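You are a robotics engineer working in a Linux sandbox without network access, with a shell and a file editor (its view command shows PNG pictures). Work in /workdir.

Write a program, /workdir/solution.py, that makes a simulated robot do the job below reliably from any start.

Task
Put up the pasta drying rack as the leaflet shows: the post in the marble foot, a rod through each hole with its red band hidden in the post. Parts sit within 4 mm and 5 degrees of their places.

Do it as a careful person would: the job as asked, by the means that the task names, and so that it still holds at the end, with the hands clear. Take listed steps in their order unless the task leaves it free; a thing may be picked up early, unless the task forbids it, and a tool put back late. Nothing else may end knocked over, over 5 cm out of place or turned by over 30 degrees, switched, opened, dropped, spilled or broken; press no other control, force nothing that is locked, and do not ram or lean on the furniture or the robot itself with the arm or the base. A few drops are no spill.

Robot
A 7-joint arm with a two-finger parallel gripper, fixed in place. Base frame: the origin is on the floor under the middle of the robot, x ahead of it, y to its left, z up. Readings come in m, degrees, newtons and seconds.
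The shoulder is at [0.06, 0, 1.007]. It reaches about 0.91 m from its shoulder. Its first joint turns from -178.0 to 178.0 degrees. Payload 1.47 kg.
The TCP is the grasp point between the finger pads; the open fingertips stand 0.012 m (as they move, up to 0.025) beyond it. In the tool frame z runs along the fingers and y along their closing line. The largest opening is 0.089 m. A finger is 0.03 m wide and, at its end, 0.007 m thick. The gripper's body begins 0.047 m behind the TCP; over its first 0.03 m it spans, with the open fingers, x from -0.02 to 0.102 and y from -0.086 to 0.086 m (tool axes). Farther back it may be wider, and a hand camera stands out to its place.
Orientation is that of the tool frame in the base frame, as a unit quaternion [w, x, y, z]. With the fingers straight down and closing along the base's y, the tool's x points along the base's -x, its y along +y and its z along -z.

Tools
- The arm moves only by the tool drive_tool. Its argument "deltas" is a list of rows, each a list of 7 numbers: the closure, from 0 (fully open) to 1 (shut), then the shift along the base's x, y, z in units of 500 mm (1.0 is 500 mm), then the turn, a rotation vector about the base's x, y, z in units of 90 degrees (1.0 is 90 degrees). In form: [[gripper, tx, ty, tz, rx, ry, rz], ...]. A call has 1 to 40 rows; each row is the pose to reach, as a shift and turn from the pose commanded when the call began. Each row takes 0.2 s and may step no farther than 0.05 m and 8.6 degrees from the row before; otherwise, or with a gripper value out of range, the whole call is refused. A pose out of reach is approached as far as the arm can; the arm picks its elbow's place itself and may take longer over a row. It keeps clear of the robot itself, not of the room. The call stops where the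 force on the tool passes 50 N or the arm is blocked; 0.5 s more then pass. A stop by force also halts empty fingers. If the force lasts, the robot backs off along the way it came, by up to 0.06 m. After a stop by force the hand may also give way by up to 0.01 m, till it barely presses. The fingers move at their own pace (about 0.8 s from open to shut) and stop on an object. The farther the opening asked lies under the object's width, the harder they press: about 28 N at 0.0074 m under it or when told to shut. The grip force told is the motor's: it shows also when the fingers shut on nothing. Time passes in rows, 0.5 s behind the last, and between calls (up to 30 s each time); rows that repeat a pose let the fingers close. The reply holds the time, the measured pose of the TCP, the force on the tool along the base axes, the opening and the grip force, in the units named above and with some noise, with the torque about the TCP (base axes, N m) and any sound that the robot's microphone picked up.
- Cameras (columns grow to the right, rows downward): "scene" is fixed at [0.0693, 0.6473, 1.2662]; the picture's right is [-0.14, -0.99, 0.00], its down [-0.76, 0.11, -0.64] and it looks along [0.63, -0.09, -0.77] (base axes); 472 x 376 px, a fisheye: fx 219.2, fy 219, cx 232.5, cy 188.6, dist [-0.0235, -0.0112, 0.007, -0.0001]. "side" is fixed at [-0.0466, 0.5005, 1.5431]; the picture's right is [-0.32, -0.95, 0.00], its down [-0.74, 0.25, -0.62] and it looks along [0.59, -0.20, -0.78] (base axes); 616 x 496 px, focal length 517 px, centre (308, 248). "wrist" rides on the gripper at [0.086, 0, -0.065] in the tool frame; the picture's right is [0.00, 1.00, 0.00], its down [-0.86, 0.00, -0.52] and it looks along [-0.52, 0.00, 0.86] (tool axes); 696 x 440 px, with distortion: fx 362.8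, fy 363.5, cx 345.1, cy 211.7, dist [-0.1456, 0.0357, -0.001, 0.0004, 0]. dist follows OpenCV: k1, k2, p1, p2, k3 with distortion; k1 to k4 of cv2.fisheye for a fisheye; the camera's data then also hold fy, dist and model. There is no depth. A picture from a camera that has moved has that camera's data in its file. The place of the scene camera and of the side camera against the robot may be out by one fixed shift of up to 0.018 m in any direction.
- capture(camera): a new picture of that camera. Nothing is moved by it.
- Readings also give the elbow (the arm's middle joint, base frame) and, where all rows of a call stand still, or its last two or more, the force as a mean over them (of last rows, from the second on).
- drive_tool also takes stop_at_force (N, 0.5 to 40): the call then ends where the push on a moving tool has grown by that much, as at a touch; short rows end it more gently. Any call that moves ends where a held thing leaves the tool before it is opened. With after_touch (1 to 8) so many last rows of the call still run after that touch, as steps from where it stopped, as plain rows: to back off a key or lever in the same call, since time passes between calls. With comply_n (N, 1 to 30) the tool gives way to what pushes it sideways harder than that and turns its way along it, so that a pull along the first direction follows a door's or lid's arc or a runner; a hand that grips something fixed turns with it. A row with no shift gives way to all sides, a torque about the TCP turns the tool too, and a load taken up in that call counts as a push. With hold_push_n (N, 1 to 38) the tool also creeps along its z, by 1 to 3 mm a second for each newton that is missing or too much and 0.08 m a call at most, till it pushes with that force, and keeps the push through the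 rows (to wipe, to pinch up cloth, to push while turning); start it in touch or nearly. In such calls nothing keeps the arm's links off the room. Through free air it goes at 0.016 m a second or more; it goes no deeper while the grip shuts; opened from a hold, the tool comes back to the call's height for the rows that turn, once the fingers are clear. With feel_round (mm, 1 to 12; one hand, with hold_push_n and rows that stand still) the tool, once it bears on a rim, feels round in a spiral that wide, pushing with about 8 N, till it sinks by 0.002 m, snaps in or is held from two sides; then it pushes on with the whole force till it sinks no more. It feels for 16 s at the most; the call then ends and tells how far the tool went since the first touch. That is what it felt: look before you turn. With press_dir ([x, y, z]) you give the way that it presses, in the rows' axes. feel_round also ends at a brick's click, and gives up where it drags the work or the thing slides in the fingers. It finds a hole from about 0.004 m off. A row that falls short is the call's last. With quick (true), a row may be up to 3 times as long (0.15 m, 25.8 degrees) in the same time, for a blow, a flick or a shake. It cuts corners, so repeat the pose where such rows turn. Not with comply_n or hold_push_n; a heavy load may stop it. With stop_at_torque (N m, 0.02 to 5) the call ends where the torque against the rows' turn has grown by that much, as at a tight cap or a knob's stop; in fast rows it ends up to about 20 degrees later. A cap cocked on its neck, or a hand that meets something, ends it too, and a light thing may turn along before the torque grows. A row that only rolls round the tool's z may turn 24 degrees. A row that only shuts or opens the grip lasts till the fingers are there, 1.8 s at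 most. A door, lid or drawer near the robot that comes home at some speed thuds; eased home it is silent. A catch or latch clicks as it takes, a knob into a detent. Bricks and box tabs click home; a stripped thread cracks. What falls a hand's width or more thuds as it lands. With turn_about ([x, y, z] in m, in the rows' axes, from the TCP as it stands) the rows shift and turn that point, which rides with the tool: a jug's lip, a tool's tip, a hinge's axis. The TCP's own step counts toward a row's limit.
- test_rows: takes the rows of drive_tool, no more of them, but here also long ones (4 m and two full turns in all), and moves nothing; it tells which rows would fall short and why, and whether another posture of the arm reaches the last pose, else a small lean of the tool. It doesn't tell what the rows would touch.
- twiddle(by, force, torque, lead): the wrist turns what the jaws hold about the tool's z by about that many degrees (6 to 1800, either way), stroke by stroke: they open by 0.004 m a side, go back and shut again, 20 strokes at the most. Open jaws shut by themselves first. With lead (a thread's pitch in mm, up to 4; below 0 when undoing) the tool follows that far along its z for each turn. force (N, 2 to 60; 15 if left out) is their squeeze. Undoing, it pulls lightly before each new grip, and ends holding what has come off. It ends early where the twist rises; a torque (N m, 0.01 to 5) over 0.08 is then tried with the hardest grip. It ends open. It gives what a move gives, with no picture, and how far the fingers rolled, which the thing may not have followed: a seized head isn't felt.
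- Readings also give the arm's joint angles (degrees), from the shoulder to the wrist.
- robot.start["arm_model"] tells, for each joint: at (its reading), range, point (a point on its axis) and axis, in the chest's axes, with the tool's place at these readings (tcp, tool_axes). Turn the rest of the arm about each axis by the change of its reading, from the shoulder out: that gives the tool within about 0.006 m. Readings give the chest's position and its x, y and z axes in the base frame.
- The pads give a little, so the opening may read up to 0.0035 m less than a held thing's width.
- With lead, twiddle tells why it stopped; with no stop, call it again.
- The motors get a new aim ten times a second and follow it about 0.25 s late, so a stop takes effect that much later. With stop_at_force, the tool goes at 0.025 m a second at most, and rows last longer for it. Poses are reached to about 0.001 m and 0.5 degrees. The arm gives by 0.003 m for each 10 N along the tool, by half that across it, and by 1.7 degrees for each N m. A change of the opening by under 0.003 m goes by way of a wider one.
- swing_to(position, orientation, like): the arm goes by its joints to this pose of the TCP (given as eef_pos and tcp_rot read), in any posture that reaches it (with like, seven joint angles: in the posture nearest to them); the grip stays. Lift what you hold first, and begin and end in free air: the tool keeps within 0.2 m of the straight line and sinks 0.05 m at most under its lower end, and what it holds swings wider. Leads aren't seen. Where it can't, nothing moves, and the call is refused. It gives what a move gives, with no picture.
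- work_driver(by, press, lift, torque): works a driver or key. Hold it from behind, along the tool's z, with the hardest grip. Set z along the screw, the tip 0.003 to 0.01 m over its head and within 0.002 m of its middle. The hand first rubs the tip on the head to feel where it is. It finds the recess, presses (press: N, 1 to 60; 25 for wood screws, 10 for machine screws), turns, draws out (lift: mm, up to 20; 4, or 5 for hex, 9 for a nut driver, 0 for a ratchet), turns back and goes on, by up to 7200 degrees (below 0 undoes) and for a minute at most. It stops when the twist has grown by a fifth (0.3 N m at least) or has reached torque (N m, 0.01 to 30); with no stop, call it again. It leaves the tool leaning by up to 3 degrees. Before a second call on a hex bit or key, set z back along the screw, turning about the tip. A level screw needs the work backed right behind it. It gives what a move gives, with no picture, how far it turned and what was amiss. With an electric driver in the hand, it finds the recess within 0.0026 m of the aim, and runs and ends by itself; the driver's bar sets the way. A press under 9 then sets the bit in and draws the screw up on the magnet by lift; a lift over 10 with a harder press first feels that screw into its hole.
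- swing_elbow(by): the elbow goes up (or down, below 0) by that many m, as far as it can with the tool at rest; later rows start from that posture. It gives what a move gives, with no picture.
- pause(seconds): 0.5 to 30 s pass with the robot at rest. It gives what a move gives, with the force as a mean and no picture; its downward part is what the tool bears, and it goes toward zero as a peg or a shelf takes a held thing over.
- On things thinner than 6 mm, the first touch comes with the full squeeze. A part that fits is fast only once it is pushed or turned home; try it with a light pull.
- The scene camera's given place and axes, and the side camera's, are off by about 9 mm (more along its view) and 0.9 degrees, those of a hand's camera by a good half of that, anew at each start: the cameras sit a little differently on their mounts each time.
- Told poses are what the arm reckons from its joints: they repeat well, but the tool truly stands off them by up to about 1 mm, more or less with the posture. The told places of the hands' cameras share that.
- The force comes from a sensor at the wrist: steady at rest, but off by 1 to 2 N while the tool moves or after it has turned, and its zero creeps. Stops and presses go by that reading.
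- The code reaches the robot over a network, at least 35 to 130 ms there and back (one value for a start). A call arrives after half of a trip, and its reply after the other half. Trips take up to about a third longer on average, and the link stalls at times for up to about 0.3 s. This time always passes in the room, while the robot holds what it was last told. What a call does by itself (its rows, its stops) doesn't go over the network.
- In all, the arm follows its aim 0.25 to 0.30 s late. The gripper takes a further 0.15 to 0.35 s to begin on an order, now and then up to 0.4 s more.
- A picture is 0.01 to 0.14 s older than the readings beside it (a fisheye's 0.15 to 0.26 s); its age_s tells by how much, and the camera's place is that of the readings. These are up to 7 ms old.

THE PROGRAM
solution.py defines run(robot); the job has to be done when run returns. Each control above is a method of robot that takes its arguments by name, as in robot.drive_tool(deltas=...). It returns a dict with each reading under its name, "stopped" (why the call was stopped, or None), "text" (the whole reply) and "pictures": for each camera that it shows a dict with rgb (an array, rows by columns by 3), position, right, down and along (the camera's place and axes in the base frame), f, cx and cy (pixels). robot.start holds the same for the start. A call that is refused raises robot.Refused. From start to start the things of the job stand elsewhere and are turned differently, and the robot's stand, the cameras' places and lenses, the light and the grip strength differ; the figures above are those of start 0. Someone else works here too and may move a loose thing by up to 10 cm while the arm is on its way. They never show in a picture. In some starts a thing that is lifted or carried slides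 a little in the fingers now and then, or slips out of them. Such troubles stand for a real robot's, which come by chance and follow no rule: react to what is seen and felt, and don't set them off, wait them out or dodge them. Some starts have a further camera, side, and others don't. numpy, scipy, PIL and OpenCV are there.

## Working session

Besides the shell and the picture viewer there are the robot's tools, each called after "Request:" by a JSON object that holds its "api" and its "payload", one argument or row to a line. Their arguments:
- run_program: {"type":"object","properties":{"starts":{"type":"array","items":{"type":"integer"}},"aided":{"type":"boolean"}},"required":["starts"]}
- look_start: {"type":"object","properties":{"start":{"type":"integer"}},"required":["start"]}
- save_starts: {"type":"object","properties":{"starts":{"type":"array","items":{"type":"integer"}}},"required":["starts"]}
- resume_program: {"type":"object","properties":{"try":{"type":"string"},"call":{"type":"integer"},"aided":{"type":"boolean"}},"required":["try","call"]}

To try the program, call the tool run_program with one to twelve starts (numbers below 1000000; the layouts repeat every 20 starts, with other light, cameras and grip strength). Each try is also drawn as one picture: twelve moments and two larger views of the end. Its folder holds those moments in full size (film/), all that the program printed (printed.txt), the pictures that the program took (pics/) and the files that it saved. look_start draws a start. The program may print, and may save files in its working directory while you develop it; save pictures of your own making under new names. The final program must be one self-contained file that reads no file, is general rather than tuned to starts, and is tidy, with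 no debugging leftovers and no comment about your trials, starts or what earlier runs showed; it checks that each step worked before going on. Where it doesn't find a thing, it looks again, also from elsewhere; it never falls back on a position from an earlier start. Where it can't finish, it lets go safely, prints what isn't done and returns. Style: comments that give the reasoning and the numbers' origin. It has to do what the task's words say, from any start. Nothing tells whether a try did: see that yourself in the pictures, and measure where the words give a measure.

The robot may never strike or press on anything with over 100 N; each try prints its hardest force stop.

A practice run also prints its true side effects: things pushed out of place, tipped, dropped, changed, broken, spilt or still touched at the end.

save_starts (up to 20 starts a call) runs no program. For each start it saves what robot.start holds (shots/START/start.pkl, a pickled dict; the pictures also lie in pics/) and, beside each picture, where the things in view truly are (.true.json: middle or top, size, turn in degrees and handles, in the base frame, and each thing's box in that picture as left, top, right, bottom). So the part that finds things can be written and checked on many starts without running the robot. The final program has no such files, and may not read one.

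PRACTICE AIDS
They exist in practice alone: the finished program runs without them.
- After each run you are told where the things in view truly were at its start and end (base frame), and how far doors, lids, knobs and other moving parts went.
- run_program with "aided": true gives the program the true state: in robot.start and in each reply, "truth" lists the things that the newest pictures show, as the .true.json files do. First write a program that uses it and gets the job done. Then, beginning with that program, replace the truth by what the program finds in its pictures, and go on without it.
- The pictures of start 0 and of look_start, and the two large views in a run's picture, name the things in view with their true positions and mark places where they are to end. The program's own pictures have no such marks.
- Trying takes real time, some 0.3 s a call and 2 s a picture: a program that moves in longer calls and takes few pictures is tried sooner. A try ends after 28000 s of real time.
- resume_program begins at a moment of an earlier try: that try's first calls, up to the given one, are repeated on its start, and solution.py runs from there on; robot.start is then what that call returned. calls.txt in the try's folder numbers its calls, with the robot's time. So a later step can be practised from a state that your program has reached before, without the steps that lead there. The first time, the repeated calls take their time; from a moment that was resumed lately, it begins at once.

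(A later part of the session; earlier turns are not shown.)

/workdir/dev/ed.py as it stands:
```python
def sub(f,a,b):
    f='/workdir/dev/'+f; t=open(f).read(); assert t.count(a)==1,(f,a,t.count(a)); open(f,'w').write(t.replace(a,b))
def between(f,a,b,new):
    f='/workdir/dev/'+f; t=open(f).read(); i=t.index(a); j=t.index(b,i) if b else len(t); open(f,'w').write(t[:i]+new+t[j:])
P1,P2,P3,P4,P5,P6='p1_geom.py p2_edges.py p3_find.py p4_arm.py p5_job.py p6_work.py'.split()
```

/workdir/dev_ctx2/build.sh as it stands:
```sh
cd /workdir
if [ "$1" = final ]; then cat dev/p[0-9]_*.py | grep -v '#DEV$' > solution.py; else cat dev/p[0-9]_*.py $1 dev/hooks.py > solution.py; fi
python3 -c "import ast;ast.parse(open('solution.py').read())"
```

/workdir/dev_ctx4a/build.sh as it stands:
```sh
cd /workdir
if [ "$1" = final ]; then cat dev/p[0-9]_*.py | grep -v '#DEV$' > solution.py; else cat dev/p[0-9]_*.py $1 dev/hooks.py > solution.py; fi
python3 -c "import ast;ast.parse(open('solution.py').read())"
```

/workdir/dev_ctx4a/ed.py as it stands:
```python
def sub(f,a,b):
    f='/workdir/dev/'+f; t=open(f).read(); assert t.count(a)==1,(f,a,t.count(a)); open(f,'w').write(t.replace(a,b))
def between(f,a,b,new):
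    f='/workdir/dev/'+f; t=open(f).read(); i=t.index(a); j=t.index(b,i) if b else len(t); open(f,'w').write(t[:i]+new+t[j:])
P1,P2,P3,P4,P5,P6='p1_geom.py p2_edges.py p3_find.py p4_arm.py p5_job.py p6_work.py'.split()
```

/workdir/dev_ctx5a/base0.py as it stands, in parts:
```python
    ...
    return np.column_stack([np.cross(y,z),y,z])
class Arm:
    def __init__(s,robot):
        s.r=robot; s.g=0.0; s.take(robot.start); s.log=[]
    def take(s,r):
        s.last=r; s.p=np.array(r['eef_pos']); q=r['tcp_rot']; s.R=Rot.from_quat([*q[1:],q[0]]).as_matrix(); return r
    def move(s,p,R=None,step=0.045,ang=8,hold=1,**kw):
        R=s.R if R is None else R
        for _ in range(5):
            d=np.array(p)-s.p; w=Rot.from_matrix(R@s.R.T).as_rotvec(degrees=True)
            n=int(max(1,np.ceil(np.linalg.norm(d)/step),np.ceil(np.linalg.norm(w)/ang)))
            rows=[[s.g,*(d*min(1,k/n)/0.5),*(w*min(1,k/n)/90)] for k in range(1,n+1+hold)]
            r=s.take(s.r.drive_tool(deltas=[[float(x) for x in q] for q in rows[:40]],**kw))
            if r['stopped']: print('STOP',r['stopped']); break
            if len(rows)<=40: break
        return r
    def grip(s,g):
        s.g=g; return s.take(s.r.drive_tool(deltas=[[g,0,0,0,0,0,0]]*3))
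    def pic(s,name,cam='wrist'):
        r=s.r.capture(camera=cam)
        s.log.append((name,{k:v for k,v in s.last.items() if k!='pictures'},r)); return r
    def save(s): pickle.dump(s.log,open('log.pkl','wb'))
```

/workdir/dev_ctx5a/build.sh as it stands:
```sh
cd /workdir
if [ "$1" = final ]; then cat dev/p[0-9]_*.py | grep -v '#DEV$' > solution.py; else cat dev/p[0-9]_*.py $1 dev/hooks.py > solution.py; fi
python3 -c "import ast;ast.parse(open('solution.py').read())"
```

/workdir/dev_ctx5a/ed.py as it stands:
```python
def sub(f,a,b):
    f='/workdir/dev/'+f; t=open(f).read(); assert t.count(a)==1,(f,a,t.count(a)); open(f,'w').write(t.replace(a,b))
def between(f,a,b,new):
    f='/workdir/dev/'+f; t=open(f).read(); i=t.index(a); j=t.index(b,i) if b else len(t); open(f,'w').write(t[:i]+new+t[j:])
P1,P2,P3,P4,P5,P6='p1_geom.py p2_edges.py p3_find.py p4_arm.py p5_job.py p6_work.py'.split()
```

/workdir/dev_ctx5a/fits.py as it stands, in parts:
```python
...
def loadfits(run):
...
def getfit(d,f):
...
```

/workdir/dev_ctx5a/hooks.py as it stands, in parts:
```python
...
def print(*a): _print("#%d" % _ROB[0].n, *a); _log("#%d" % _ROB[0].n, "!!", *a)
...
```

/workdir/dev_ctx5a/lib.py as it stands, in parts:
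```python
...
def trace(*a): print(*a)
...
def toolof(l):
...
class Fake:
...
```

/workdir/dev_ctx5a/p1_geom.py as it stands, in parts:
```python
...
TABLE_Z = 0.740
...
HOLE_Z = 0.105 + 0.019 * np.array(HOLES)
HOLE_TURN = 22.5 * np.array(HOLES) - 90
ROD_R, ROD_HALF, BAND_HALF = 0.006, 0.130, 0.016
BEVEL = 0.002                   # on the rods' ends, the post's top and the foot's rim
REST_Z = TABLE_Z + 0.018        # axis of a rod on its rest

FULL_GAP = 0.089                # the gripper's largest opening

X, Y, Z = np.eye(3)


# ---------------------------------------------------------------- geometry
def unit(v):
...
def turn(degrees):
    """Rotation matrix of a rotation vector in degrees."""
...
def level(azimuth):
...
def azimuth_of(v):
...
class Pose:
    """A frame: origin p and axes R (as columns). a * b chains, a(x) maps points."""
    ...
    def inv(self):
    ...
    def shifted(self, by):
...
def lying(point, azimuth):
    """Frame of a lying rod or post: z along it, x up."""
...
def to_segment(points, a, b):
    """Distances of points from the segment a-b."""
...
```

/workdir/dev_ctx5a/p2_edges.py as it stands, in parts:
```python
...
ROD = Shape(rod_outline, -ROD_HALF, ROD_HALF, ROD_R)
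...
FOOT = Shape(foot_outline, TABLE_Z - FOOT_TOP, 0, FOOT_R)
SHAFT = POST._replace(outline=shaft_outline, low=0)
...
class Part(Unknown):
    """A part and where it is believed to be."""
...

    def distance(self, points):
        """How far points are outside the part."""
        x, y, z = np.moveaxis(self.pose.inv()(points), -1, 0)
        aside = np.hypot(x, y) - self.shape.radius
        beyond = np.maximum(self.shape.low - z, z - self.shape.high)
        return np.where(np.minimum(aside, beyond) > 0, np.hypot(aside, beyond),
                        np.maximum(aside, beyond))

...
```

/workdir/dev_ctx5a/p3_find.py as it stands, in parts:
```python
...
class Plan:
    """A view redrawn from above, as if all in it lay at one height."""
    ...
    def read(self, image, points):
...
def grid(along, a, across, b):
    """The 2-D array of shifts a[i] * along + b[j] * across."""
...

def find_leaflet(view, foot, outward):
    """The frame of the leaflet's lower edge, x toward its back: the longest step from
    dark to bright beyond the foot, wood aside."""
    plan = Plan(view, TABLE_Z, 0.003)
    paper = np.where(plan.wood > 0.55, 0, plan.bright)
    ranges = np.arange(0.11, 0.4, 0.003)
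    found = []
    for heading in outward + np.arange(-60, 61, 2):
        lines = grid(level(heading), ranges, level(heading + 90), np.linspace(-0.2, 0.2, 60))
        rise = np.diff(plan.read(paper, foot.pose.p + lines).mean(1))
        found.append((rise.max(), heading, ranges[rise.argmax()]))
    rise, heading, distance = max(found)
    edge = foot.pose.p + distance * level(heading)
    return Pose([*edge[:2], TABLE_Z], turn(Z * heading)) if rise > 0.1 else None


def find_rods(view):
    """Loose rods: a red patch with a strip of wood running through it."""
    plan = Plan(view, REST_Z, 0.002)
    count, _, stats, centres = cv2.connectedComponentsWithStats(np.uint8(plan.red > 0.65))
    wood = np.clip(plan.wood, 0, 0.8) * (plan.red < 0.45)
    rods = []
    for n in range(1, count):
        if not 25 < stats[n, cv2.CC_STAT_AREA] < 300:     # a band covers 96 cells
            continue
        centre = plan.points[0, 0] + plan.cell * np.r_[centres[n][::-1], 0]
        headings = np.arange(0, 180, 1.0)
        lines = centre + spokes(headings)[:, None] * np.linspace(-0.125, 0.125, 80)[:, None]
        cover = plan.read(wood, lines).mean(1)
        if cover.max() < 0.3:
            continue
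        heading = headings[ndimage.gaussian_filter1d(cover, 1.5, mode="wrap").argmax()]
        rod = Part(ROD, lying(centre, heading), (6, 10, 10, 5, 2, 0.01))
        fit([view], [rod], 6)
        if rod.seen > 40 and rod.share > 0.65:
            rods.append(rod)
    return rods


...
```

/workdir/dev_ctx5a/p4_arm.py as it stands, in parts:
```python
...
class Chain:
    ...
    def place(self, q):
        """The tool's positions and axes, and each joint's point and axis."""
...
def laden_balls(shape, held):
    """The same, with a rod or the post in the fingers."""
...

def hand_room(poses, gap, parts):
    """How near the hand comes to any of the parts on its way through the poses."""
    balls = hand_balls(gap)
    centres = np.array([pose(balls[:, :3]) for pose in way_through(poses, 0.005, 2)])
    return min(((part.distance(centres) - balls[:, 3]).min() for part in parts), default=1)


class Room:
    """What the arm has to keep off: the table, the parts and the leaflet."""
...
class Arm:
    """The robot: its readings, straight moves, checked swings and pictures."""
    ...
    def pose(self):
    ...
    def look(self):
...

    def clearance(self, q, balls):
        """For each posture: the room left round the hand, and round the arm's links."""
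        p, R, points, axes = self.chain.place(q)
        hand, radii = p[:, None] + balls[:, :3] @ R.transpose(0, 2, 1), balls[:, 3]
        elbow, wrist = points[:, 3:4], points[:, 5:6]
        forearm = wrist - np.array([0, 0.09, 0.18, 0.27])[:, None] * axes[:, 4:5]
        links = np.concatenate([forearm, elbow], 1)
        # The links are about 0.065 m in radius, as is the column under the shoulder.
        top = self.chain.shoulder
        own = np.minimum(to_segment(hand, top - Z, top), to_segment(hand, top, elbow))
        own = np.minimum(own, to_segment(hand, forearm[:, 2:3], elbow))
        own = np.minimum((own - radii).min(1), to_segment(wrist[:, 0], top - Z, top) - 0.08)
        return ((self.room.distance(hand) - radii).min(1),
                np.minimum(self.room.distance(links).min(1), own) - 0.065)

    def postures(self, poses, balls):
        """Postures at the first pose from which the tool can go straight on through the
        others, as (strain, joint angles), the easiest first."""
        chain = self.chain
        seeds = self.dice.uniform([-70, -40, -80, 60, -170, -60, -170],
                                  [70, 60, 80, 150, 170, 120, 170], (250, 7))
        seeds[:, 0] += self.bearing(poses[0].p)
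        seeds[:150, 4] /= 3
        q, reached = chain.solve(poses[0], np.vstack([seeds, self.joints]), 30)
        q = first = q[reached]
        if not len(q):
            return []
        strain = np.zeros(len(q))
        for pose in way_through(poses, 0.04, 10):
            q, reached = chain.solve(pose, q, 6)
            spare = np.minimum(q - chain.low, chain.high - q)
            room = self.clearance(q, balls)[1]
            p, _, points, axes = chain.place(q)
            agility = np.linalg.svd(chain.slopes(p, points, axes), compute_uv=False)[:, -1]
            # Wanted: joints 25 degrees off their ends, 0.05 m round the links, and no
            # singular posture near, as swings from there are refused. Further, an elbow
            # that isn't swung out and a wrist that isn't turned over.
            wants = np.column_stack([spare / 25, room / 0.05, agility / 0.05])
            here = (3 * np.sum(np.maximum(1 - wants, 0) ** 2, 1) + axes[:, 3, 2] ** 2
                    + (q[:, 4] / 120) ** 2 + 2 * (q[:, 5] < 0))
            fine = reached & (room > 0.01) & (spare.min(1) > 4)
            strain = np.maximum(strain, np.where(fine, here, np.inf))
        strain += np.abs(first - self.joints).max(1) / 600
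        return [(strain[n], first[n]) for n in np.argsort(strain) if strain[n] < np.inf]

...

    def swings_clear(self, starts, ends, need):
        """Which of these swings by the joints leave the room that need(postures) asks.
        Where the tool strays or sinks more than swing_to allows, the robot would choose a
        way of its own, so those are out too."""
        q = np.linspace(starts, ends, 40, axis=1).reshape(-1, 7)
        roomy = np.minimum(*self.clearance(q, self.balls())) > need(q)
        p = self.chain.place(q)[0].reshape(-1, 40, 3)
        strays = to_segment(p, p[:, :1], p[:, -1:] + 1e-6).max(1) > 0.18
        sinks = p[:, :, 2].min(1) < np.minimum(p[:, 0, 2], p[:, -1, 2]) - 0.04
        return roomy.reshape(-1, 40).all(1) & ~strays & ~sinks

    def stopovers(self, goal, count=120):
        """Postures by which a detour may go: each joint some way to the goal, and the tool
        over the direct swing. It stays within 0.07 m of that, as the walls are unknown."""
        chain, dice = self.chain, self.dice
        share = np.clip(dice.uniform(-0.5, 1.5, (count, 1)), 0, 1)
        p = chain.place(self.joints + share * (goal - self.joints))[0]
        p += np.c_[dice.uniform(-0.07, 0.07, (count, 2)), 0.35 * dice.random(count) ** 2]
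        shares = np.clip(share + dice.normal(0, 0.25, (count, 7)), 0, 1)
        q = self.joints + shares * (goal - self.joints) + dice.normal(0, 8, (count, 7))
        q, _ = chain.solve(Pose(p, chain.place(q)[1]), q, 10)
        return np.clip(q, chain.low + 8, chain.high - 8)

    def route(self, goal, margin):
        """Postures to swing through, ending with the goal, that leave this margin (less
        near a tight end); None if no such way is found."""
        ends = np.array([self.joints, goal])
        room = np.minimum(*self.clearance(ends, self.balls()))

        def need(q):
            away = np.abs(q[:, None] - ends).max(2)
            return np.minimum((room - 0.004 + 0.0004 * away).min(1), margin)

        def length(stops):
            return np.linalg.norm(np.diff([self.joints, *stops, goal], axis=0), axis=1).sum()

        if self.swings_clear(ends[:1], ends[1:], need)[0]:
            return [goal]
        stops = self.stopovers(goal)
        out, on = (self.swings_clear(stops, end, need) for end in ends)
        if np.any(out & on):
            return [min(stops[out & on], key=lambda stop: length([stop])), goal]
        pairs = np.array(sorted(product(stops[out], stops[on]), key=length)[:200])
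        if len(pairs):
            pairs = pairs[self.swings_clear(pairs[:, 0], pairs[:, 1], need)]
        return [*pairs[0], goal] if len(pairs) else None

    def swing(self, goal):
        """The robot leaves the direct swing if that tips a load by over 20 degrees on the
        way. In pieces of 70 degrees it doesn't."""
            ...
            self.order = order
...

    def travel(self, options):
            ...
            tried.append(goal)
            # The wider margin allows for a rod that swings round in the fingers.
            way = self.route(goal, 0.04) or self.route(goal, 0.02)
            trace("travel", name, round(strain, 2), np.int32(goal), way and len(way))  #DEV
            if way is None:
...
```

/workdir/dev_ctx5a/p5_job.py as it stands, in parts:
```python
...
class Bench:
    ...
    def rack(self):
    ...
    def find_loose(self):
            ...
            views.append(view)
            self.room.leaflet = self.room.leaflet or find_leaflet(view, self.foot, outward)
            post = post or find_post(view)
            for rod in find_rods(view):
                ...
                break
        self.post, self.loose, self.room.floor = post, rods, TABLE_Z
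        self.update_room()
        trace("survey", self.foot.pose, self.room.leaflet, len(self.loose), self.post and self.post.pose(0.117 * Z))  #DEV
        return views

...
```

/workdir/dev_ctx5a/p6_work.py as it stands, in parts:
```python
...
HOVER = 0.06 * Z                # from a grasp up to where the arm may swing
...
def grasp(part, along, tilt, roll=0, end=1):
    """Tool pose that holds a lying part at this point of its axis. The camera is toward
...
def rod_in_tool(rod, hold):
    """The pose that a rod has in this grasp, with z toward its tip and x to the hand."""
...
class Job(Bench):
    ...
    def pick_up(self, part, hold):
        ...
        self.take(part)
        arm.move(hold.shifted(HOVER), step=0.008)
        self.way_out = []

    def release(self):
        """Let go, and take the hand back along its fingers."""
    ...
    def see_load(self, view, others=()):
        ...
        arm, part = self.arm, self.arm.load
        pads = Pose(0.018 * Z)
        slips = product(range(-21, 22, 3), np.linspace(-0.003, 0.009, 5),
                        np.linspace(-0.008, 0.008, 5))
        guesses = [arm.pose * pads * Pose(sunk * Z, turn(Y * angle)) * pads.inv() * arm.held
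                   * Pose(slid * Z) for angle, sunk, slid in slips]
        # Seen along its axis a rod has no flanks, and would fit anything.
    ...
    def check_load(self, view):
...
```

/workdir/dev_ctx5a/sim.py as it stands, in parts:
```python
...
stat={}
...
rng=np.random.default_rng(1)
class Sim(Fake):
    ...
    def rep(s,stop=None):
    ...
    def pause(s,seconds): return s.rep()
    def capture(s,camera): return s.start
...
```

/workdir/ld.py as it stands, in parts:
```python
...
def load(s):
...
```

View /workdir/pics/m.png

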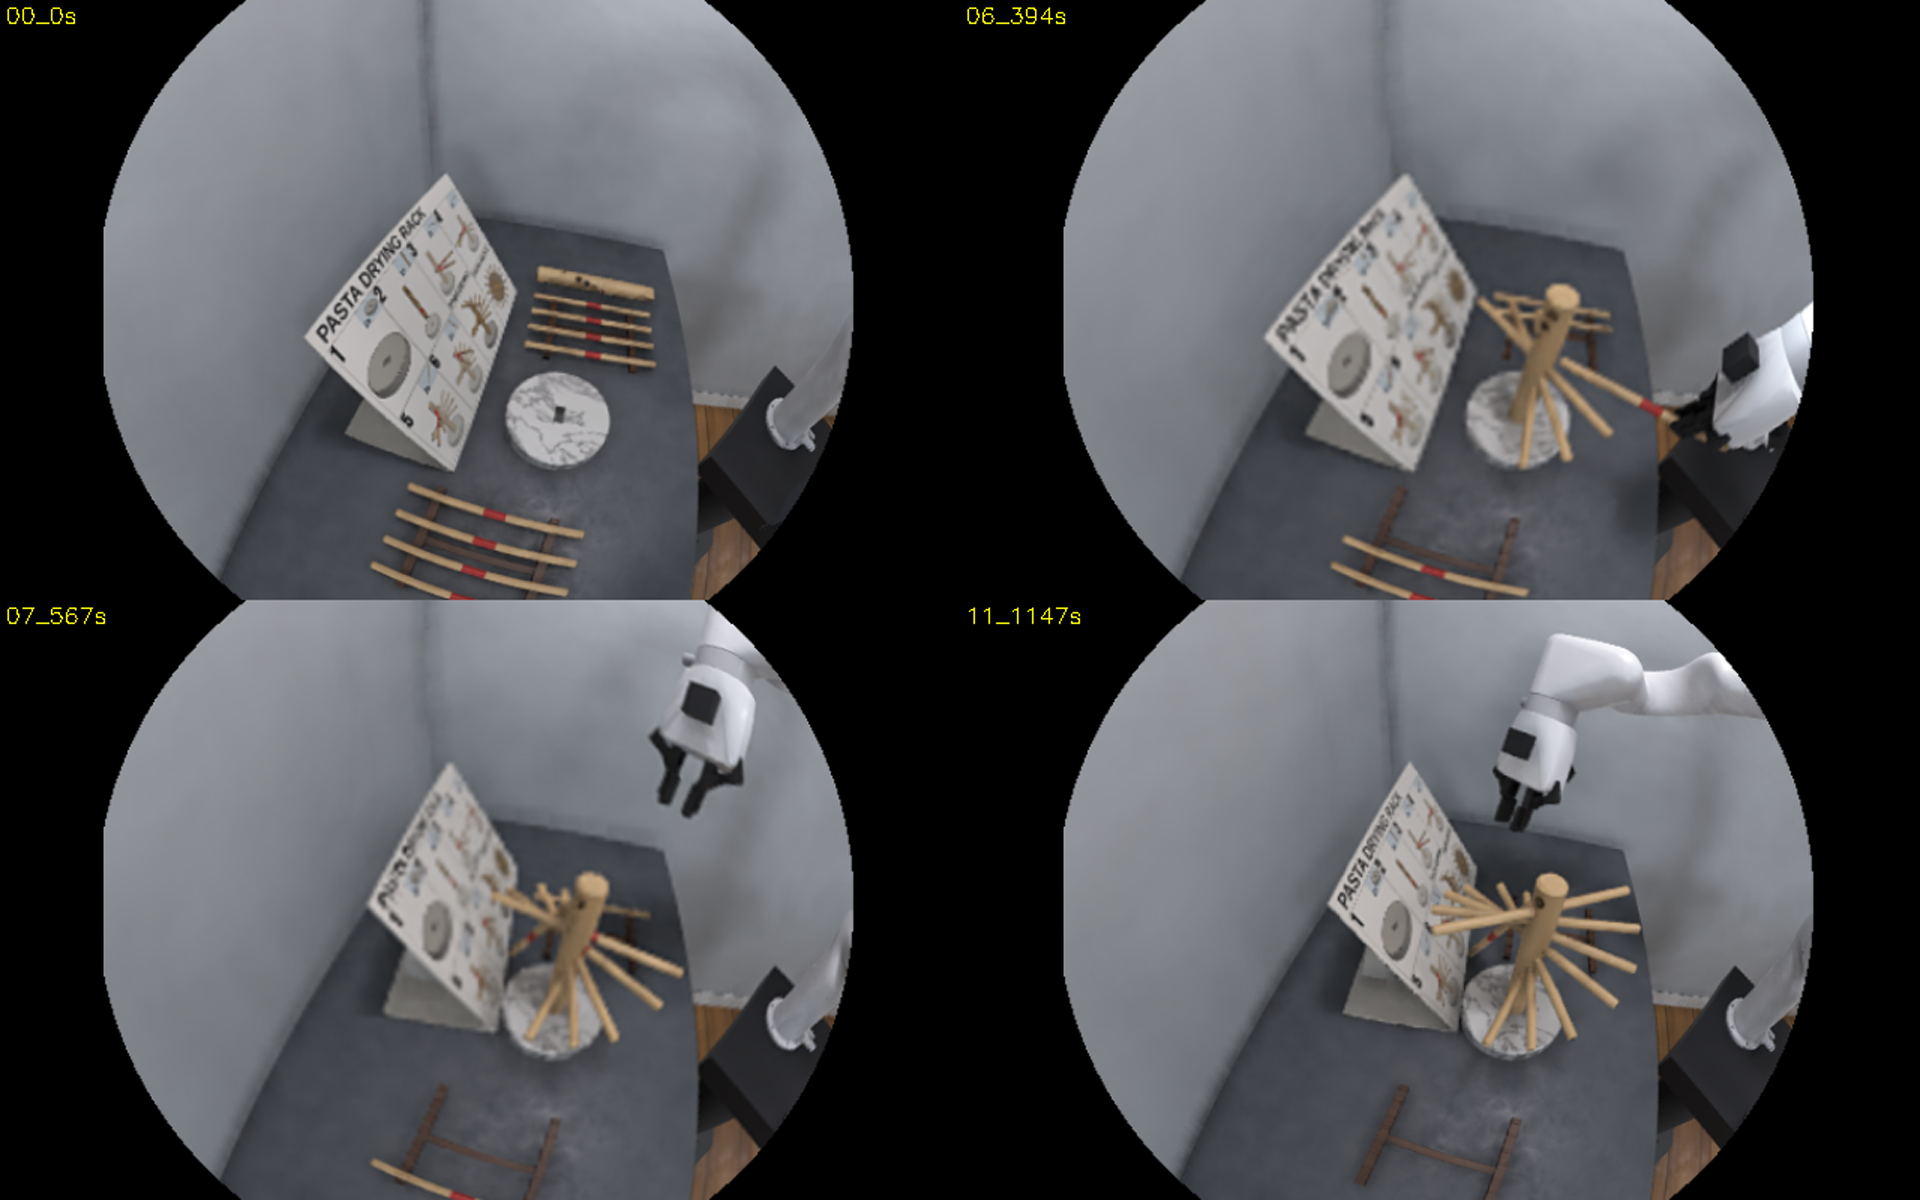

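```bash
cd /workdir; grep -n -E "54[4-9]\.|55[0-2]\." runs/014_start45/calls.txt | cut -c1-150; for r in 014_start37 014_start48 014_start49 011_start20 011_start22 011_start29 012_start30; do echo == $r; grep -B4 -A0 "left the fingers" runs/$r/trace.txt | cut -c1-130 | head -14; done; cat > solution.py <<'EOF'
def run(robot):
    for i in range(2):
        r = robot.pause(seconds=0.5); print(r["time_s"], r["grip_force"], r["finger_gap"], r["wrist_force"])
        robot.capture(camera="wrist"); robot.capture(camera="scene")
EOF
```

```text
250:250 544.6 s drive_tool
251:251 546.8 s drive_tool
252:252 549.1 s swing_to
253:253 550.8 s swing_to
254:254 552.4 s swing_to
== 014_start37
#22 travel [59.4 0] 0.44 [-50 16 -4 90 1 72 115] 1
#25 post [0.4618 -0.4461 0.758] 0.9894
#26 travel [0.115 -35] 1.08 [-36 66 -6 37 -15 103 139] 1
#29 post <0.3 0.0 -0.3 | -0.03 0.44 0.04> 105 0.9905
#32 !! Setback: the part has left the fingers.
== 014_start48
#114 travel [-0.05 20 15 1] 1.1 [21 21 1 110 -3 72 33] 2
#118 rod <0.4 -1.0 -0.7 | -0.04 0.04 0.00> 0.7583 67 1
#121 travel [0 0.4] 0.34 [36 -66 -5 159 -25 83 -98] 2
#124 stopped: the held thing left the tool [0.0, 0.2, 0.1]
#124 !! Setback: the part has left the fingers.
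== 014_start49
#109 travel [-0.05 20 0 1] 0.57 [11 25 10 113 9 23 146] 2
#113 rod <0.3 -0.3 -1.1 | 0.04 -0.08 0.00> 0.7583 67 1
#116 travel [180 0.4] 0.47 [63 -27 -7 141 -23 56 -112] 3
#117 stopped: the held thing left the tool [0.4, -0.2, -0.5]
#117 !! Setback: the part has left the fingers.
== 011_start20
== 011_start22
== 011_start29
#271 travel [-0.05 20 0 1] 0.86 [92 18 -18 124 -11 20 -140] 1
#274 rod <0.4 0.9 0.6 | 0.04 0.22 0.00> 0.7582 69 1
#277 travel [180 -0.4] 0.78 [8 0 1 97 19 87 75] 2
#282 SOUND heard thud
#282 !! Setback: the part has left the fingers.
== 012_start30
#26 travel [0.115 -15] 1.86 [15 52 -3 59 -4 80 149] 1
#29 post <0.1 0.1 -0.3 | 0.05 0.24 0.01> 121 0.9752
#32 travel 180 1.81 [36 3 1 133 134 33 40] 2
#33 stopped: the held thing left the tool [0.0, 0.1, -0.2]
#33 !! Setback: the part has left the fingers.
```

Request:
{"api": "resume_program", "payload": {
  "try": "014_start45",
  "call": 252
}}

```text
start 45: the program ran to its end; ended at 551 s after 6 calls; force stops 0; side effects: dt rod1 is still touched; picture: runs/015_start45/film.png
truly, at the start (base frame, m): rack post middle [0.606, 0.118, 0.758], turned -45.0 degrees; drying rod middle [0.222, 0.676, 0.758], turned -49.0 degrees; drying rod middle [0.251, 0.642, 0.758], turned -49.0 degrees; drying rod middle [0.281, 0.609, 0.758], turned -49.0 degrees; drying rod middle [0.311, 0.575, 0.758], turned -49.0 degrees; drying rod middle [0.461, 0.269, 0.758], turned -44.0 degrees; drying rod middle [0.494, 0.238, 0.758], turned -44.0 degrees; drying rod middle [0.526, 0.207, 0.758], turned -44.0 degrees; drying rod middle [0.558, 0.175, 0.758], turned -44.0 degrees; rod rest middle [0.267, 0.625, 0.748], turned -49.0 degrees; marble foot middle [0.392, 0.407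, 0.756], turned -45.0 degrees
truly, at the end (base frame, m): rack post middle [0.393, 0.407, 0.889], turned -45.0 degrees; drying rod middle [0.223, 0.675, 0.758], turned -49.0 degrees; drying rod middle [0.374, 0.54, 0.928], turned -105.0 degrees; drying rod middle [0.393, 0.407, 0.933], turned -67.0 degrees; drying rod middle [0.393, 0.407, 0.895], turned -112.0 degrees; drying rod middle [0.393, 0.407, 0.876], turned 46.0 degrees; drying rod middle [0.392, 0.407, 0.914], turned -89.0 degrees; drying rod middle [0.393, 0.408, 0.952], turned -45.0 degrees; drying rod middle [0.558, 0.175, 0.758], turned -44.0 degrees; marble foot middle [0.392, 0.407, 0.756], turned -45.0 degrees; rod rest middle [0.268, 0.624, 0.748], turned -49.0 degrees; leaflet middle [0.616, 0.504, 0.873], turned -47.0 degrees; rod rest middle [0.511, 0.221, 0.748], turned -44.0 degrees
549.2 21.4 0.012 [-0.1, -0.6, 0.0]
550.7 21.6 0.012 [-0.1, -0.6, 0.2]
```

```bash
cd /workdir; sh dev/build.sh; ls runs/015_start45/pics; python3 dev/mont.py 2 1.3 $(ls runs/015_start45/pics/*_wrist.png | tail -1) $(ls runs/015_start45/pics/*_scene.png | tail -1)
```

```text
300_wrist.json
300_wrist.png
301_scene.json
301_scene.png
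303_wrist.json
303_wrist.png
304_scene.json
304_scene.png
```

View /workdir/pics/m.png

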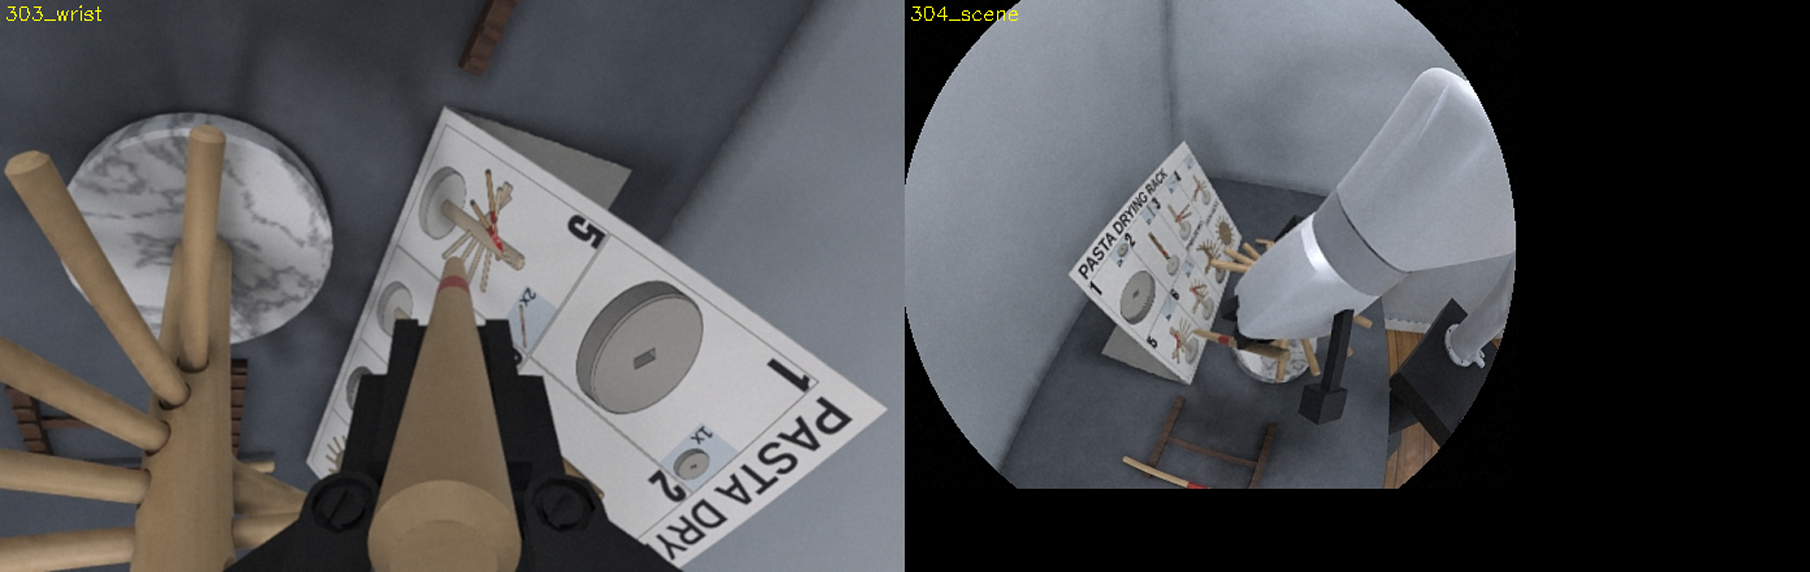

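```bash
cd /workdir; cat > dev/t22.py <<'EOF'
from fits import *
st=pickle.load(open('shots/5/start.pkl','rb'))
tool=toolof(dict(eef_pos=[0.3408,0.5278,0.9950],tcp_rot=[0.1157,0.2096,0.9599,0.1457]))
mid=np.array([0.374,0.54,0.928]); m=tool.inv()(mid); print('middle in tool',m,'from pads',np.linalg.norm(m-0.018*Z),np.degrees(np.arctan2(m[2]-0.018,-m[0])))
room=Room(); room.floor=TABLE_Z; room.leaflet=Pose([.4812,.4997,.74],turn(Z*43.47))
post=Part(SHAFT,Pose([.3925,.4067,.772],turn(Z*225)))
room.parts=[post]+[Part(ROD,post.pose*lying(HOLE_Z[k]*Z,HOLE_TURN[k])) for k in range(5)]
arm=Arm(Fake(st),room)
rod=Part(ROD,lying(REST_Z*Z,0)); held=rod_in_tool(rod,grasp(rod,-0.05,20)); print(held.p)
q=np.array([[83.3, 29.3, -5.4, 105.9, -19.2, 30.2, -127.1],[77.5, 10.6, -13.9, 106.5, -9.2, 44.1, -85.6],[75.2, -8.3, -26.3, 107.8, 3.8, 57.2, -45.5]])
Q=np.vstack([np.linspace(a,b,8) for a,b in zip(q,q[1:])]); pads=Pose(0.018*Z)
for a,s in ((0,0),(10,0),(20,0.005),(30,0.01)):
    print(a,arm.clearance(Q,laden_balls(ROD,pads*Pose(R=turn(Y*a))*pads.inv()*held*Pose(s*Z)))[0]*1000//1)
EOF
python3 dev/t22.py; cat dev/sim.py
```

```text
middle in tool [-0.0133  0.0009  0.0746] from pads 0.05812936327437215 76.7895541140758
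[-0.047   0.      0.0354]
0 [-23. -19. -10.   3.  20.  40.  12. -11. -11.   7.  24.  22.   8.   8.  22.  39.]
10 [-35. -31. -23. -11.   5.  24.  37.   9.   9. -11.   8.  24.  12.   4.  14.  30.]
20 [-47. -44. -36. -25. -10.   8.  29.  33.  33.   9.  -8.  -8.  16.   6.   7.  20.]
30 [-54. -51. -44. -34. -20.  -4.  15.  36.  36.  28.   4.  -6.  -7.   5.   5.  11.]
# kinematic dry run with perfect sight: sim.py [-v] starts
import lib
from lib import *
from ld import *
import time
G=lib.__dict__
V='-v' in sys.argv
stat={}
def tr(*a):
    if a[0]=='travel':
        stat[a[-1]]=stat.get(a[-1],0)+1; stat['max']=max(stat.get('max',0),float(a[2]))
    if V and a[0] in('travel','costs'): print(*a)
G['trace']=tr
rng=np.random.default_rng(1)
class Sim(Fake):
    def __init__(s,st):
        s.start=st; s.ch=Chain(st); s.q=np.array(st['joint angles'],float); s.gap=0.089; s.n=0; s.deg=0
        st.update(s.rep())
    def pose(s): p,R,_,_=s.ch.place(s.q[None]); return Pose(p[0],R[0])
    def rep(s,stop=None):
        s.n+=1; P=s.pose(); x,y,z,w=Rotation.from_matrix(P.R).as_quat()
        return {'tcp_rot':[w,x,y,z],'eef_pos':P.p,'joint angles':s.q,'finger_gap':s.gap,'wrist_force':[0,0,0],'moment':[0,0,0],'stopped':stop}
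    def pause(s,seconds): return s.rep()
    def capture(s,camera): return s.start
    def swing_to(s,position,orientation,like): s.deg+=np.abs(s.q-like).max(); s.q=np.array(like); return s.rep()
    def drive_tool(s,deltas,stop_at_force=None):
        P=s.pose(); J=s.job
        assert 1<=len(deltas)<=40
        for r in np.array(deltas):
            T=Pose(P.p+r[1:4]*.5,turn(r[4:]*90)@P.R); s.q=s.ch.solve(T,s.q[None],5)[0][0]
            pad=T(0.018*Z); w=max([2*p.shape.radius for p in s.things if p.distance(pad)<0.002],default=0)
            if not J.arm.load: s.gap=max(0.089*(1-r[0]),w)
            elif J.arm.load.shape is POST and stop_at_force==3 and (T*J.arm.held).p[2]<FOOT_TOP+0.022: return s.rep('x')
            elif J.arm.load.shape is POST and stop_at_force==8 and (T*J.arm.held).p[2]<FOOT_TOP: return s.rep('x')
            elif J.arm.load.shape is ROD and stop_at_force and rng.random()<JAM: return s.rep('x')
        return s.rep()
JAM=0.02 if '-j' in sys.argv else 0
def fit(views,parts,*a,**k):
    for p in parts: p.seen=p.agree=100
G['fit']=fit; G['refit']=lambda v,p,*a: fit(v,[p])
def measure(self,views,holes):
    for k in holes:
        if k in self.placed:
            e=self.offset(k)
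            if len(holes)==1 and rng.random()<0.25: e+=rng.choice([-0.003,0.003])
            self.placed[k].pose=self.hole(k)*Pose(e*Z)
    self.update_room()
Bench.measure_rack=measure
for s in [int(a) for a in sys.argv[1:] if a[0]!='-']:
    st=load(s); T=truth(s); N=lambda n:[t for t in T if t['name']==n]
    pt=N('rack post')[0]; h=pt['yaw']+90
    c=np.array(pt['centre'])+turn(Z*h)@[0.053,0.355,0]
    foot=Part(FOOT,Pose([*c[:2],FOOT_TOP],turn(Z*h)))
    post=Part(POST,lying(pt['centre'],h)*Pose(-0.117*Z,turn(Z*float(__import__('os').environ.get('ROLL',15)))))
    rods=[Part(ROD,lying(t['centre'],t['yaw']+90)) for t in N('drying rod')]
    R=Sim(st); R.things=[post,*rods]
    G['find_foot']=lambda v: foot; G['find_post']=lambda v: post
    G['find_rods']=lambda v,*a: [r for r in rods if r.pose.p[2]<0.8]
    G['find_leaflet']=lambda *a: Pose(np.r_[c[:2],TABLE_Z]+0.15*level(h),turn(Z*h))
    class J(Job):
        def __init__(self,r): super().__init__(r); R.job=self
    G['Job']=J; stat.clear(); t=time.time()
    print('== start',s,len(rods),'rods',end=' ')
    run(R)
    for r in R.job.loose: print('left',foot.pose.inv()(r.pose.p).round(3))
    print('   calls',R.n,'deg',int(R.deg),stat,'cpu %.0f'%(time.time()-t),flush=True)
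```

```bash
cd /workdir
python3 - <<'EOF'
import json,glob,numpy as np
seen=set()
for s in range(20):
  for f in sorted(glob.glob(f'/workdir/shots/{s}/pics/*.true.json')):
    T=json.load(open(f))['things']
    for t in T:
        if t['name']=='leaflet' and s not in seen:
            p=[x for g in glob.glob(f'/workdir/shots/{s}/pics/*.true.json') for x in json.load(open(g))['things'] if x['name']=='rack post'][0]
            h=np.radians(p['yaw']+90); R=np.array([[np.cos(h),-np.sin(h)],[np.sin(h),np.cos(h)]])
            c=np.array(p['centre'][:2])+R@[0.053,0.355]
            seen.add(s); print(s,t['centre'],t['size'],t['yaw']-p['yaw'],t.get('tilt'),((np.array(t['centre'][:2])-c)@R).round(3))
print({t['name'] for f in glob.glob('/workdir/shots/*/pics/*.true.json') for t in json.load(open(f))['things']})
EOF
cat ld.py 2>/dev/null || cat dev/ld.py
```

```text
2 [0.77, 0.002, 0.873] [0.42, 0.193, 0.265] -10.0 0 [ 0.255 -0.008]
3 [0.79, -0.241, 0.873] [0.42, 0.193, 0.265] -2.0 0 [ 0.275 -0.051]
7 [0.77, -0.285, 0.873] [0.42, 0.193, 0.265] 1.0 0 [ 0.255 -0.095]
8 [0.761, -0.036, 0.873] [0.42, 0.193, 0.265] -12.0 0 [0.246 0.004]
10 [0.708, 0.548, 0.873] [0.42, 0.193, 0.265] -3.0 0 [ 0.273 -0.073]
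15 [0.716, -0.201, 0.873] [0.42, 0.193, 0.265] -10.0 0 [ 0.251 -0.111]
18 [0.789, 0.51, 0.873] [0.42, 0.193, 0.265] -10.0 0 [ 0.254 -0.057]
{'drying rod', 'rod rest', 'marble foot', 'rack post', 'leaflet'}
import pickle,json,glob,numpy as np
def load(s):
    return pickle.load(open(f'shots/{s}/start.pkl','rb'))
def truth(s):
    T={}
    for f in glob.glob(f'shots/{s}/pics/*.true.json'):
        for t in json.load(open(f))['things']:
            T[(t['name'],tuple(t.get('centre',t.get('top',[]))))]=t
    return list(T.values())
```

```bash
cd /workdir; cat > /tmp/e.py <<'EOF'
from ed import *
sub(P1,'''REST_Z = TABLE_Z + 0.018        # axis of a rod on its rest
''','''REST_Z = TABLE_Z + 0.018        # axis of a rod on its rest
LEAFLET = (0.193, 0.420, 0.265)  # depth, width and height, as it stands
''')
between(P3,"def find_leaflet","def find_rods",'''def find_leaflet(views, foot, outward):
    """The frame at the middle of the leaflet's lower edge, x toward its back. That edge is
    a step from dark to bright beyond the foot, as long as the leaflet is wide."""
    ranges, sides = np.arange(0.09, 0.33, 0.003), np.linspace(-1, 1, 121) * LEAFLET[1]
    found = [(0.03, None)]
    for view in views:
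        plan = Plan(view, TABLE_Z, 0.003)
        paper = np.where(plan.valid & (plan.wood < 0.55), plan.bright, np.nan)
        for heading in outward + np.arange(-60, 61, 2):
            lines = foot.pose.p + grid(level(heading), ranges, level(heading + 90), sides)
            # Bare table counts against a place; what is hidden counts neither way.
            rise = np.nan_to_num(np.gradient(plan.read(paper, lines), axis=0) - 0.1)
            score = ndimage.uniform_filter1d(rise, 61, axis=1, mode="constant")
            x, y, _ = lines[np.unravel_index(score.argmax(), score.shape)]
            found.append((score.max(), Pose([x, y, TABLE_Z], turn(Z * heading))))
    return max(found, key=lambda f: f[0])[1]


''')
sub(P5,'''            self.room.leaflet = self.room.leaflet or find_leaflet(view, self.foot, outward)
''','')
sub(P5,'''        self.post, self.loose, self.room.floor = post, rods, TABLE_Z
''','''        self.post, self.loose, self.room.floor = post, rods, TABLE_Z
        self.room.leaflet = find_leaflet(views, self.foot, outward) or self.room.leaflet
''')
EOF
cd dev; PYTHONPATH=.:$PYTHONPATH python3 /tmp/e.py; cd ..
cat > dev/t20.py <<'EOF'
# leaflet finder on the views of each survey
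from fits import *
import os,time
for run in sorted(os.listdir('runs')):
    if not any(run.startswith(a) for a in sys.argv[1:]): continue
    d,F=loadfits(run)
    L=open(d+'/trace.txt').read().splitlines()
    for i,l in enumerate(L):
        if ' survey ' not in l: continue
        c=int(l.split()[0][1:]); j=i-1
        while j>=0 and ('travel' in L[j] or 'REFUSED' in L[j]): j-=1
        c0=int(L[j+1].split()[0][1:])+(3 if j<0 or '!!' in L[j] else 0)
        V={}
        for f in F:
            if c0<f['call']<=c and len(f['views'])==1: V.setdefault(f['views'][0][0],f)
        V=[getfit(d,f)[0][0] for f in V.values()]
        foot=Part(FOOT,Pose(np.array(l.split('<')[1].split()[:3],float)/1000))
        t=time.time(); r=[find_leaflet(v,foot,azimuth_of(foot.pose.p-[0.06,0,0])) for v in [V]]
        print(run,c,len(V),[x and (x(0.0965*X)[:2].round(3),round(azimuth_of(x.R[:,0])-90)) for x in r],'%.1f'%(time.time()-t))
EOF
python3 dev/t20.py 014 013
```

```text
013_start30 7 2 [(array([0.708, 0.568]), -48)] 0.1
014_start37 7 1 [(array([ 0.773, -0.011]), -98)] 0.0
014_start37 41 1 [(array([ 0.774, -0.012]), -97)] 0.0
014_start37 55 1 [(array([ 0.774, -0.011]), -97)] 0.0
014_start39 7 1 [(array([ 0.795, -0.065]), -93)] 0.0
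014_start40 7 1 [(array([0.796, 0.551]), -44)] 0.0
014_start41 7 1 [(array([0.742, 0.07 ]), -95)] 0.0
014_start42 7 1 [(array([ 0.767, -0.004]), -100)] 0.0
014_start43 13 3 [(array([ 0.798, -0.253]), -91)] 0.1
014_start44 10 2 [(array([0.562, 0.632]), -45)] 0.1
014_start45 7 1 [(array([0.615, 0.501]), -47)] 0.0
014_start45 44 2 [(array([0.615, 0.507]), -47)] 0.1
014_start45 297 8 [(array([0.652, 0.444]), -39)] 0.3
014_start45 454 2 [(array([0.717, 0.391]), -39)] 0.1
014_start45 485 2 [(array([0.717, 0.391]), -39)] 0.1
014_start45 516 2 [(array([0.722, 0.386]), -39)] 0.1
014_start45 548 2 [(array([0.722, 0.386]), -39)] 0.1
014_start45 559 1 [(array([0.741, 0.375]), -39)] 0.0
014_start46 7 1 [(array([0.629, 0.718]), -54)] 0.0
014_start47 13 3 [(array([ 0.787, -0.293]), -88)] 0.1
014_start48 10 2 [(array([ 0.767, -0.045]), -102)] 0.1
014_start48 136 1 [(array([ 0.764, -0.039]), -101)] 0.0
014_start49 7 1 [(array([0.755, 0.558]), -40)] 0.0
014_start49 129 1 [(array([0.75 , 0.565]), -41)] 0.0
014_start49 212 1 [(array([0.75 , 0.565]), -41)] 0.0
```

```bash
cd /workdir; cat > /tmp/e.py <<'EOF'
from ed import *
between(P4,"def hand_room(","def hand_room(",'''def sagging_balls(held):
    """Balls that fill the space into which a rod swings if the grip slackens: its longer
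    end sinks round the pads, by up to some 45 degrees before it would fall out."""
    end = held(np.sign((held.p - PADS) @ held.R[:, 2]) * ROD_HALF * Z) - PADS
    sunk = [turn(Y * -np.sign(end[0]) * angle) @ end for angle in (15, 30, 45)]
    return np.array([[*(PADS + share * arm), ROD_R] for arm in sunk for share in (0.5, 0.75, 1)])


''')
sub(P1,'''X, Y, Z = np.eye(3)
''','''X, Y, Z = np.eye(3)
PADS = 0.018 * Z                # where the fingers hold a part's axis, in the tool frame
''')
sub(P1,'''FULL_GAP = 0.089                # the gripper's largest opening

X, Y, Z = np.eye(3)
''','''X, Y, Z = np.eye(3)

FULL_GAP = 0.089                # the gripper's largest opening
''')
sub(P6,'''        pads = Pose(0.018 * Z)
''','')
sub(P6,'''arm.pose * pads * Pose(sunk * Z, turn(Y * angle)) * pads.inv() * arm.held
''','''arm.pose * Pose(PADS + sunk * Z, turn(Y * angle)) * Pose(-PADS) * arm.held
''')
between(P4,"    def distance(self, points):","class Arm:",'''    def gaps(self, points):
        """How far the points are from each thing, which makes the first axis."""
        gaps = [points[..., 2] - self.floor] + [part.distance(points) for part in self.parts]
        if self.leaflet:
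            # Its face leans back by 28 degrees. Behind its depth there may be a wall.
            depth, width, height = LEAFLET
            back, aside, up = np.moveaxis(self.leaflet.inv()(points), -1, 0)
            beside = np.minimum(np.abs(aside) - width / 2 - 0.02, depth - back)
            gaps.append(np.max([0.47 * up - 0.88 * back, up - height, beside], 0))
        return np.array(gaps)


''')
between(P4,"    def clearance(self","    def postures(",'''    def link_room(self, q, balls):
        """For each posture, the room round the arm's links: to things, and to the hand."""
        p, R, points, axes = self.chain.place(q)
        hand, radii = p[:, None] + balls[:, :3] @ R.transpose(0, 2, 1), balls[:, 3]
        elbow, wrist = points[:, 3:4], points[:, 5:6]
        forearm = wrist - np.array([0, 0.09, 0.18, 0.27])[:, None] * axes[:, 4:5]
        links = np.concatenate([forearm, elbow], 1)
        # The links are about 0.065 m in radius, as is the column under the shoulder.
        top = self.chain.shoulder
        own = np.minimum(to_segment(hand, top - Z, top), to_segment(hand, top, elbow))
        own = np.minimum(own, to_segment(hand, forearm[:, 2:3], elbow))
        own = np.minimum((own - radii).min(1), to_segment(wrist[:, 0], top - Z, top) - 0.08)
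        return np.minimum(self.room.gaps(links).min((0, 2)), own) - 0.065

    def clearances(self, q, wary):
        """A column for each posture: the room round the links, then between the hand and
        each thing. wary adds the same for a rod that sags."""
        p, R, _, _ = self.chain.place(q)
        rows = [self.link_room(q, self.balls())]
        for balls in [self.balls()] + ([sagging_balls(self.held)] if wary else []):
            centres = p[:, None] + balls[:, :3] @ R.transpose(0, 2, 1)
            rows.append((self.room.gaps(centres) - balls[:, 3]).min(2))
        return np.vstack(rows)

''')
sub(P4,"room = self.clearance(q, balls)[1]","room = self.link_room(q, balls)")
between(P4,"    def swings_clear(","    def stopovers(",'''    def swings_clear(self, starts, ends, roomy):
        """Which of these swings by the joints pass only postures that are roomy(). Where
        the tool strays or sinks more than swing_to allows, the robot would choose a way of
        its own, so those are out too."""
        q = np.linspace(starts, ends, 40, axis=1).reshape(-1, 7)
        p = self.chain.place(q)[0].reshape(-1, 40, 3)
        strays = to_segment(p, p[:, :1], p[:, -1:] + 1e-6).max(1) > 0.18
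        sinks = p[:, :, 2].min(1) < np.minimum(p[:, 0, 2], p[:, -1, 2]) - 0.04
        return roomy(q).reshape(-1, 40).all(1) & ~strays & ~sinks

''')
between(P4,"    def route(self","    def swing(self",'''    def route(self, goal, margin, wary):
        """Postures to swing through, ending with the goal, that leave this margin (less
        near a tight end); None if no such way is found."""
        ends = np.array([self.joints, goal])
        at_ends = self.clearances(ends, wary)[:, None]

        def roomy(q):
            away = np.abs(q[:, None] - ends).max(2)
            need = np.minimum((at_ends - 0.004 + 0.0004 * away).min(2), margin)
            return np.all(self.clearances(q, wary) > need, 0)

        def length(stops):
            return np.linalg.norm(np.diff([self.joints, *stops, goal], axis=0), axis=1).sum()

        if self.swings_clear(ends[:1], ends[1:], roomy)[0]:
            return [goal]
        stops = self.stopovers(goal)
        out, on = (self.swings_clear(stops, end, roomy) for end in ends)
        if np.any(out & on):
            return [min(stops[out & on], key=lambda stop: length([stop])), goal]
        pairs = np.array(sorted(product(stops[out], stops[on]), key=length)[:200])
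        if len(pairs):
            pairs = pairs[self.swings_clear(pairs[:, 0], pairs[:, 1], roomy)]
        return [*pairs[0], goal] if len(pairs) else None

    def best_route(self, goal):
        """The route that leaves the most room."""
        demands = [(0.035, False), (0.018, False)]
        if self.load and self.load.shape is ROD:
            demands = [(0.03, True), (0.018, True), *demands]
        for demand in demands:
            way = self.route(goal, *demand)
            if way:
                if len(demands) > 2: trace("route", demand)  #DEV
                return way
        return None

''')
sub(P4,'''            # The wider margin allows for a rod that swings round in the fingers.
            way = self.route(goal, 0.04) or self.route(goal, 0.02)
''','''            way = self.best_route(goal)
''')
# look after lifting
sub(P6,'''        arm.move(hold.shifted(HOVER), step=0.008)
        self.way_out = []
''','''        arm.move(hold.shifted(HOVER), step=0.008)
        self.way_out = []
        self.check_load(arm.look())
''')
EOF
cd dev; PYTHONPATH=.:$PYTHONPATH python3 /tmp/e.py; cd ..
python3 - <<'EOF'
t=open('/workdir/dev/sim.py').read()
t=t.replace("    if V and a[0]","    if a[0]=='route': stat[a[1]]=stat.get(a[1],0)+1\n    if V and a[0]")
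t=t.replace("def swing_to(s,position,orientation,like): s.deg+=np.abs(s.q-like).max(); s.q=np.array(like); return s.rep()",
"""def swing_to(s,position,orientation,like):
        J=s.job; d=np.abs(s.q-like).max(); s.deg+=d
        if J.arm.load and J.arm.load.shape is ROD:
            p,R,_,_=s.ch.place(np.linspace(s.q,like,10)); m=J.foot.pose.inv()(p+R@J.arm.held.p)
            for k,v in (('pieces',1),('over',np.mean(np.hypot(*m.T[:2])<0.14)),('off',np.mean(m[:,0]<-0.19))): stat[k]=round(stat.get(k,0)+float(v),1)
        s.q=np.array(like); return s.rep()""")
t=t.replace("+0.15*level(h),turn(Z*h))","+0.15*level(h)+rng.uniform(-.1,.1)*level(h+90),turn(Z*h))")
open('/workdir/dev/sim.py','w').write(t)
EOF
(python3 dev/sim.py 2 5 16 | grep -v ^left | uniq) > /tmp/a.txt 2>&1 & (python3 dev/sim.py 0 3 9 | grep -v ^left | uniq) > /tmp/b.txt 2>&1; wait; cat /tmp/a.txt /tmp/b.txt
```

```text
== start 2 8 rods The rack is up.
   calls 241 deg 4693 {1: 22, 'max': 1.48, 2: 14, (0.03, True): 7, 'pieces': 32.0, 'over': 2.8, 'off': 8.0, (0.018, True): 1, 3: 4} cpu 60
== start 5 8 rods The rack is up.
   calls 262 deg 5763 {1: 24, 'max': 1.62, 2: 19, (0.03, True): 7, 'pieces': 31.0, 'over': 7.1, 'off': 2.6, (0.018, True): 1, 3: 1} cpu 52
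== start 16 8 rods The rack is up.
   calls 261 deg 3727 {1: 30, 'max': 1.26, 2: 15, (0.03, True): 8, 3: 1, 'pieces': 24.0, 'over': 3.4, 'off': 0.0} cpu 51
== start 0 8 rods The rack is up.
   calls 238 deg 5762 {1: 18, 'max': 2.8, 2: 17, (0.03, True): 7, 'pieces': 35.0, 'over': 6.3, 'off': 4.9, (0.035, False): 1, 3: 3} cpu 40
== start 3 8 rods The rack is up.
   calls 255 deg 5787 {1: 23, 'max': 2.75, 2: 15, (0.03, True): 8, 3: 4, 'pieces': 32.0, 'over': 4.5, 'off': 4.5} cpu 63
== start 9 8 rods The rack is up.
   calls 254 deg 6005 {1: 22, 'max': 2.8, 2: 17, (0.018, True): 1, 3: 3, 'pieces': 33.0, 'over': 4.8, 'off': 3.9, (0.03, True): 6, (0.035, False): 1} cpu 45
```

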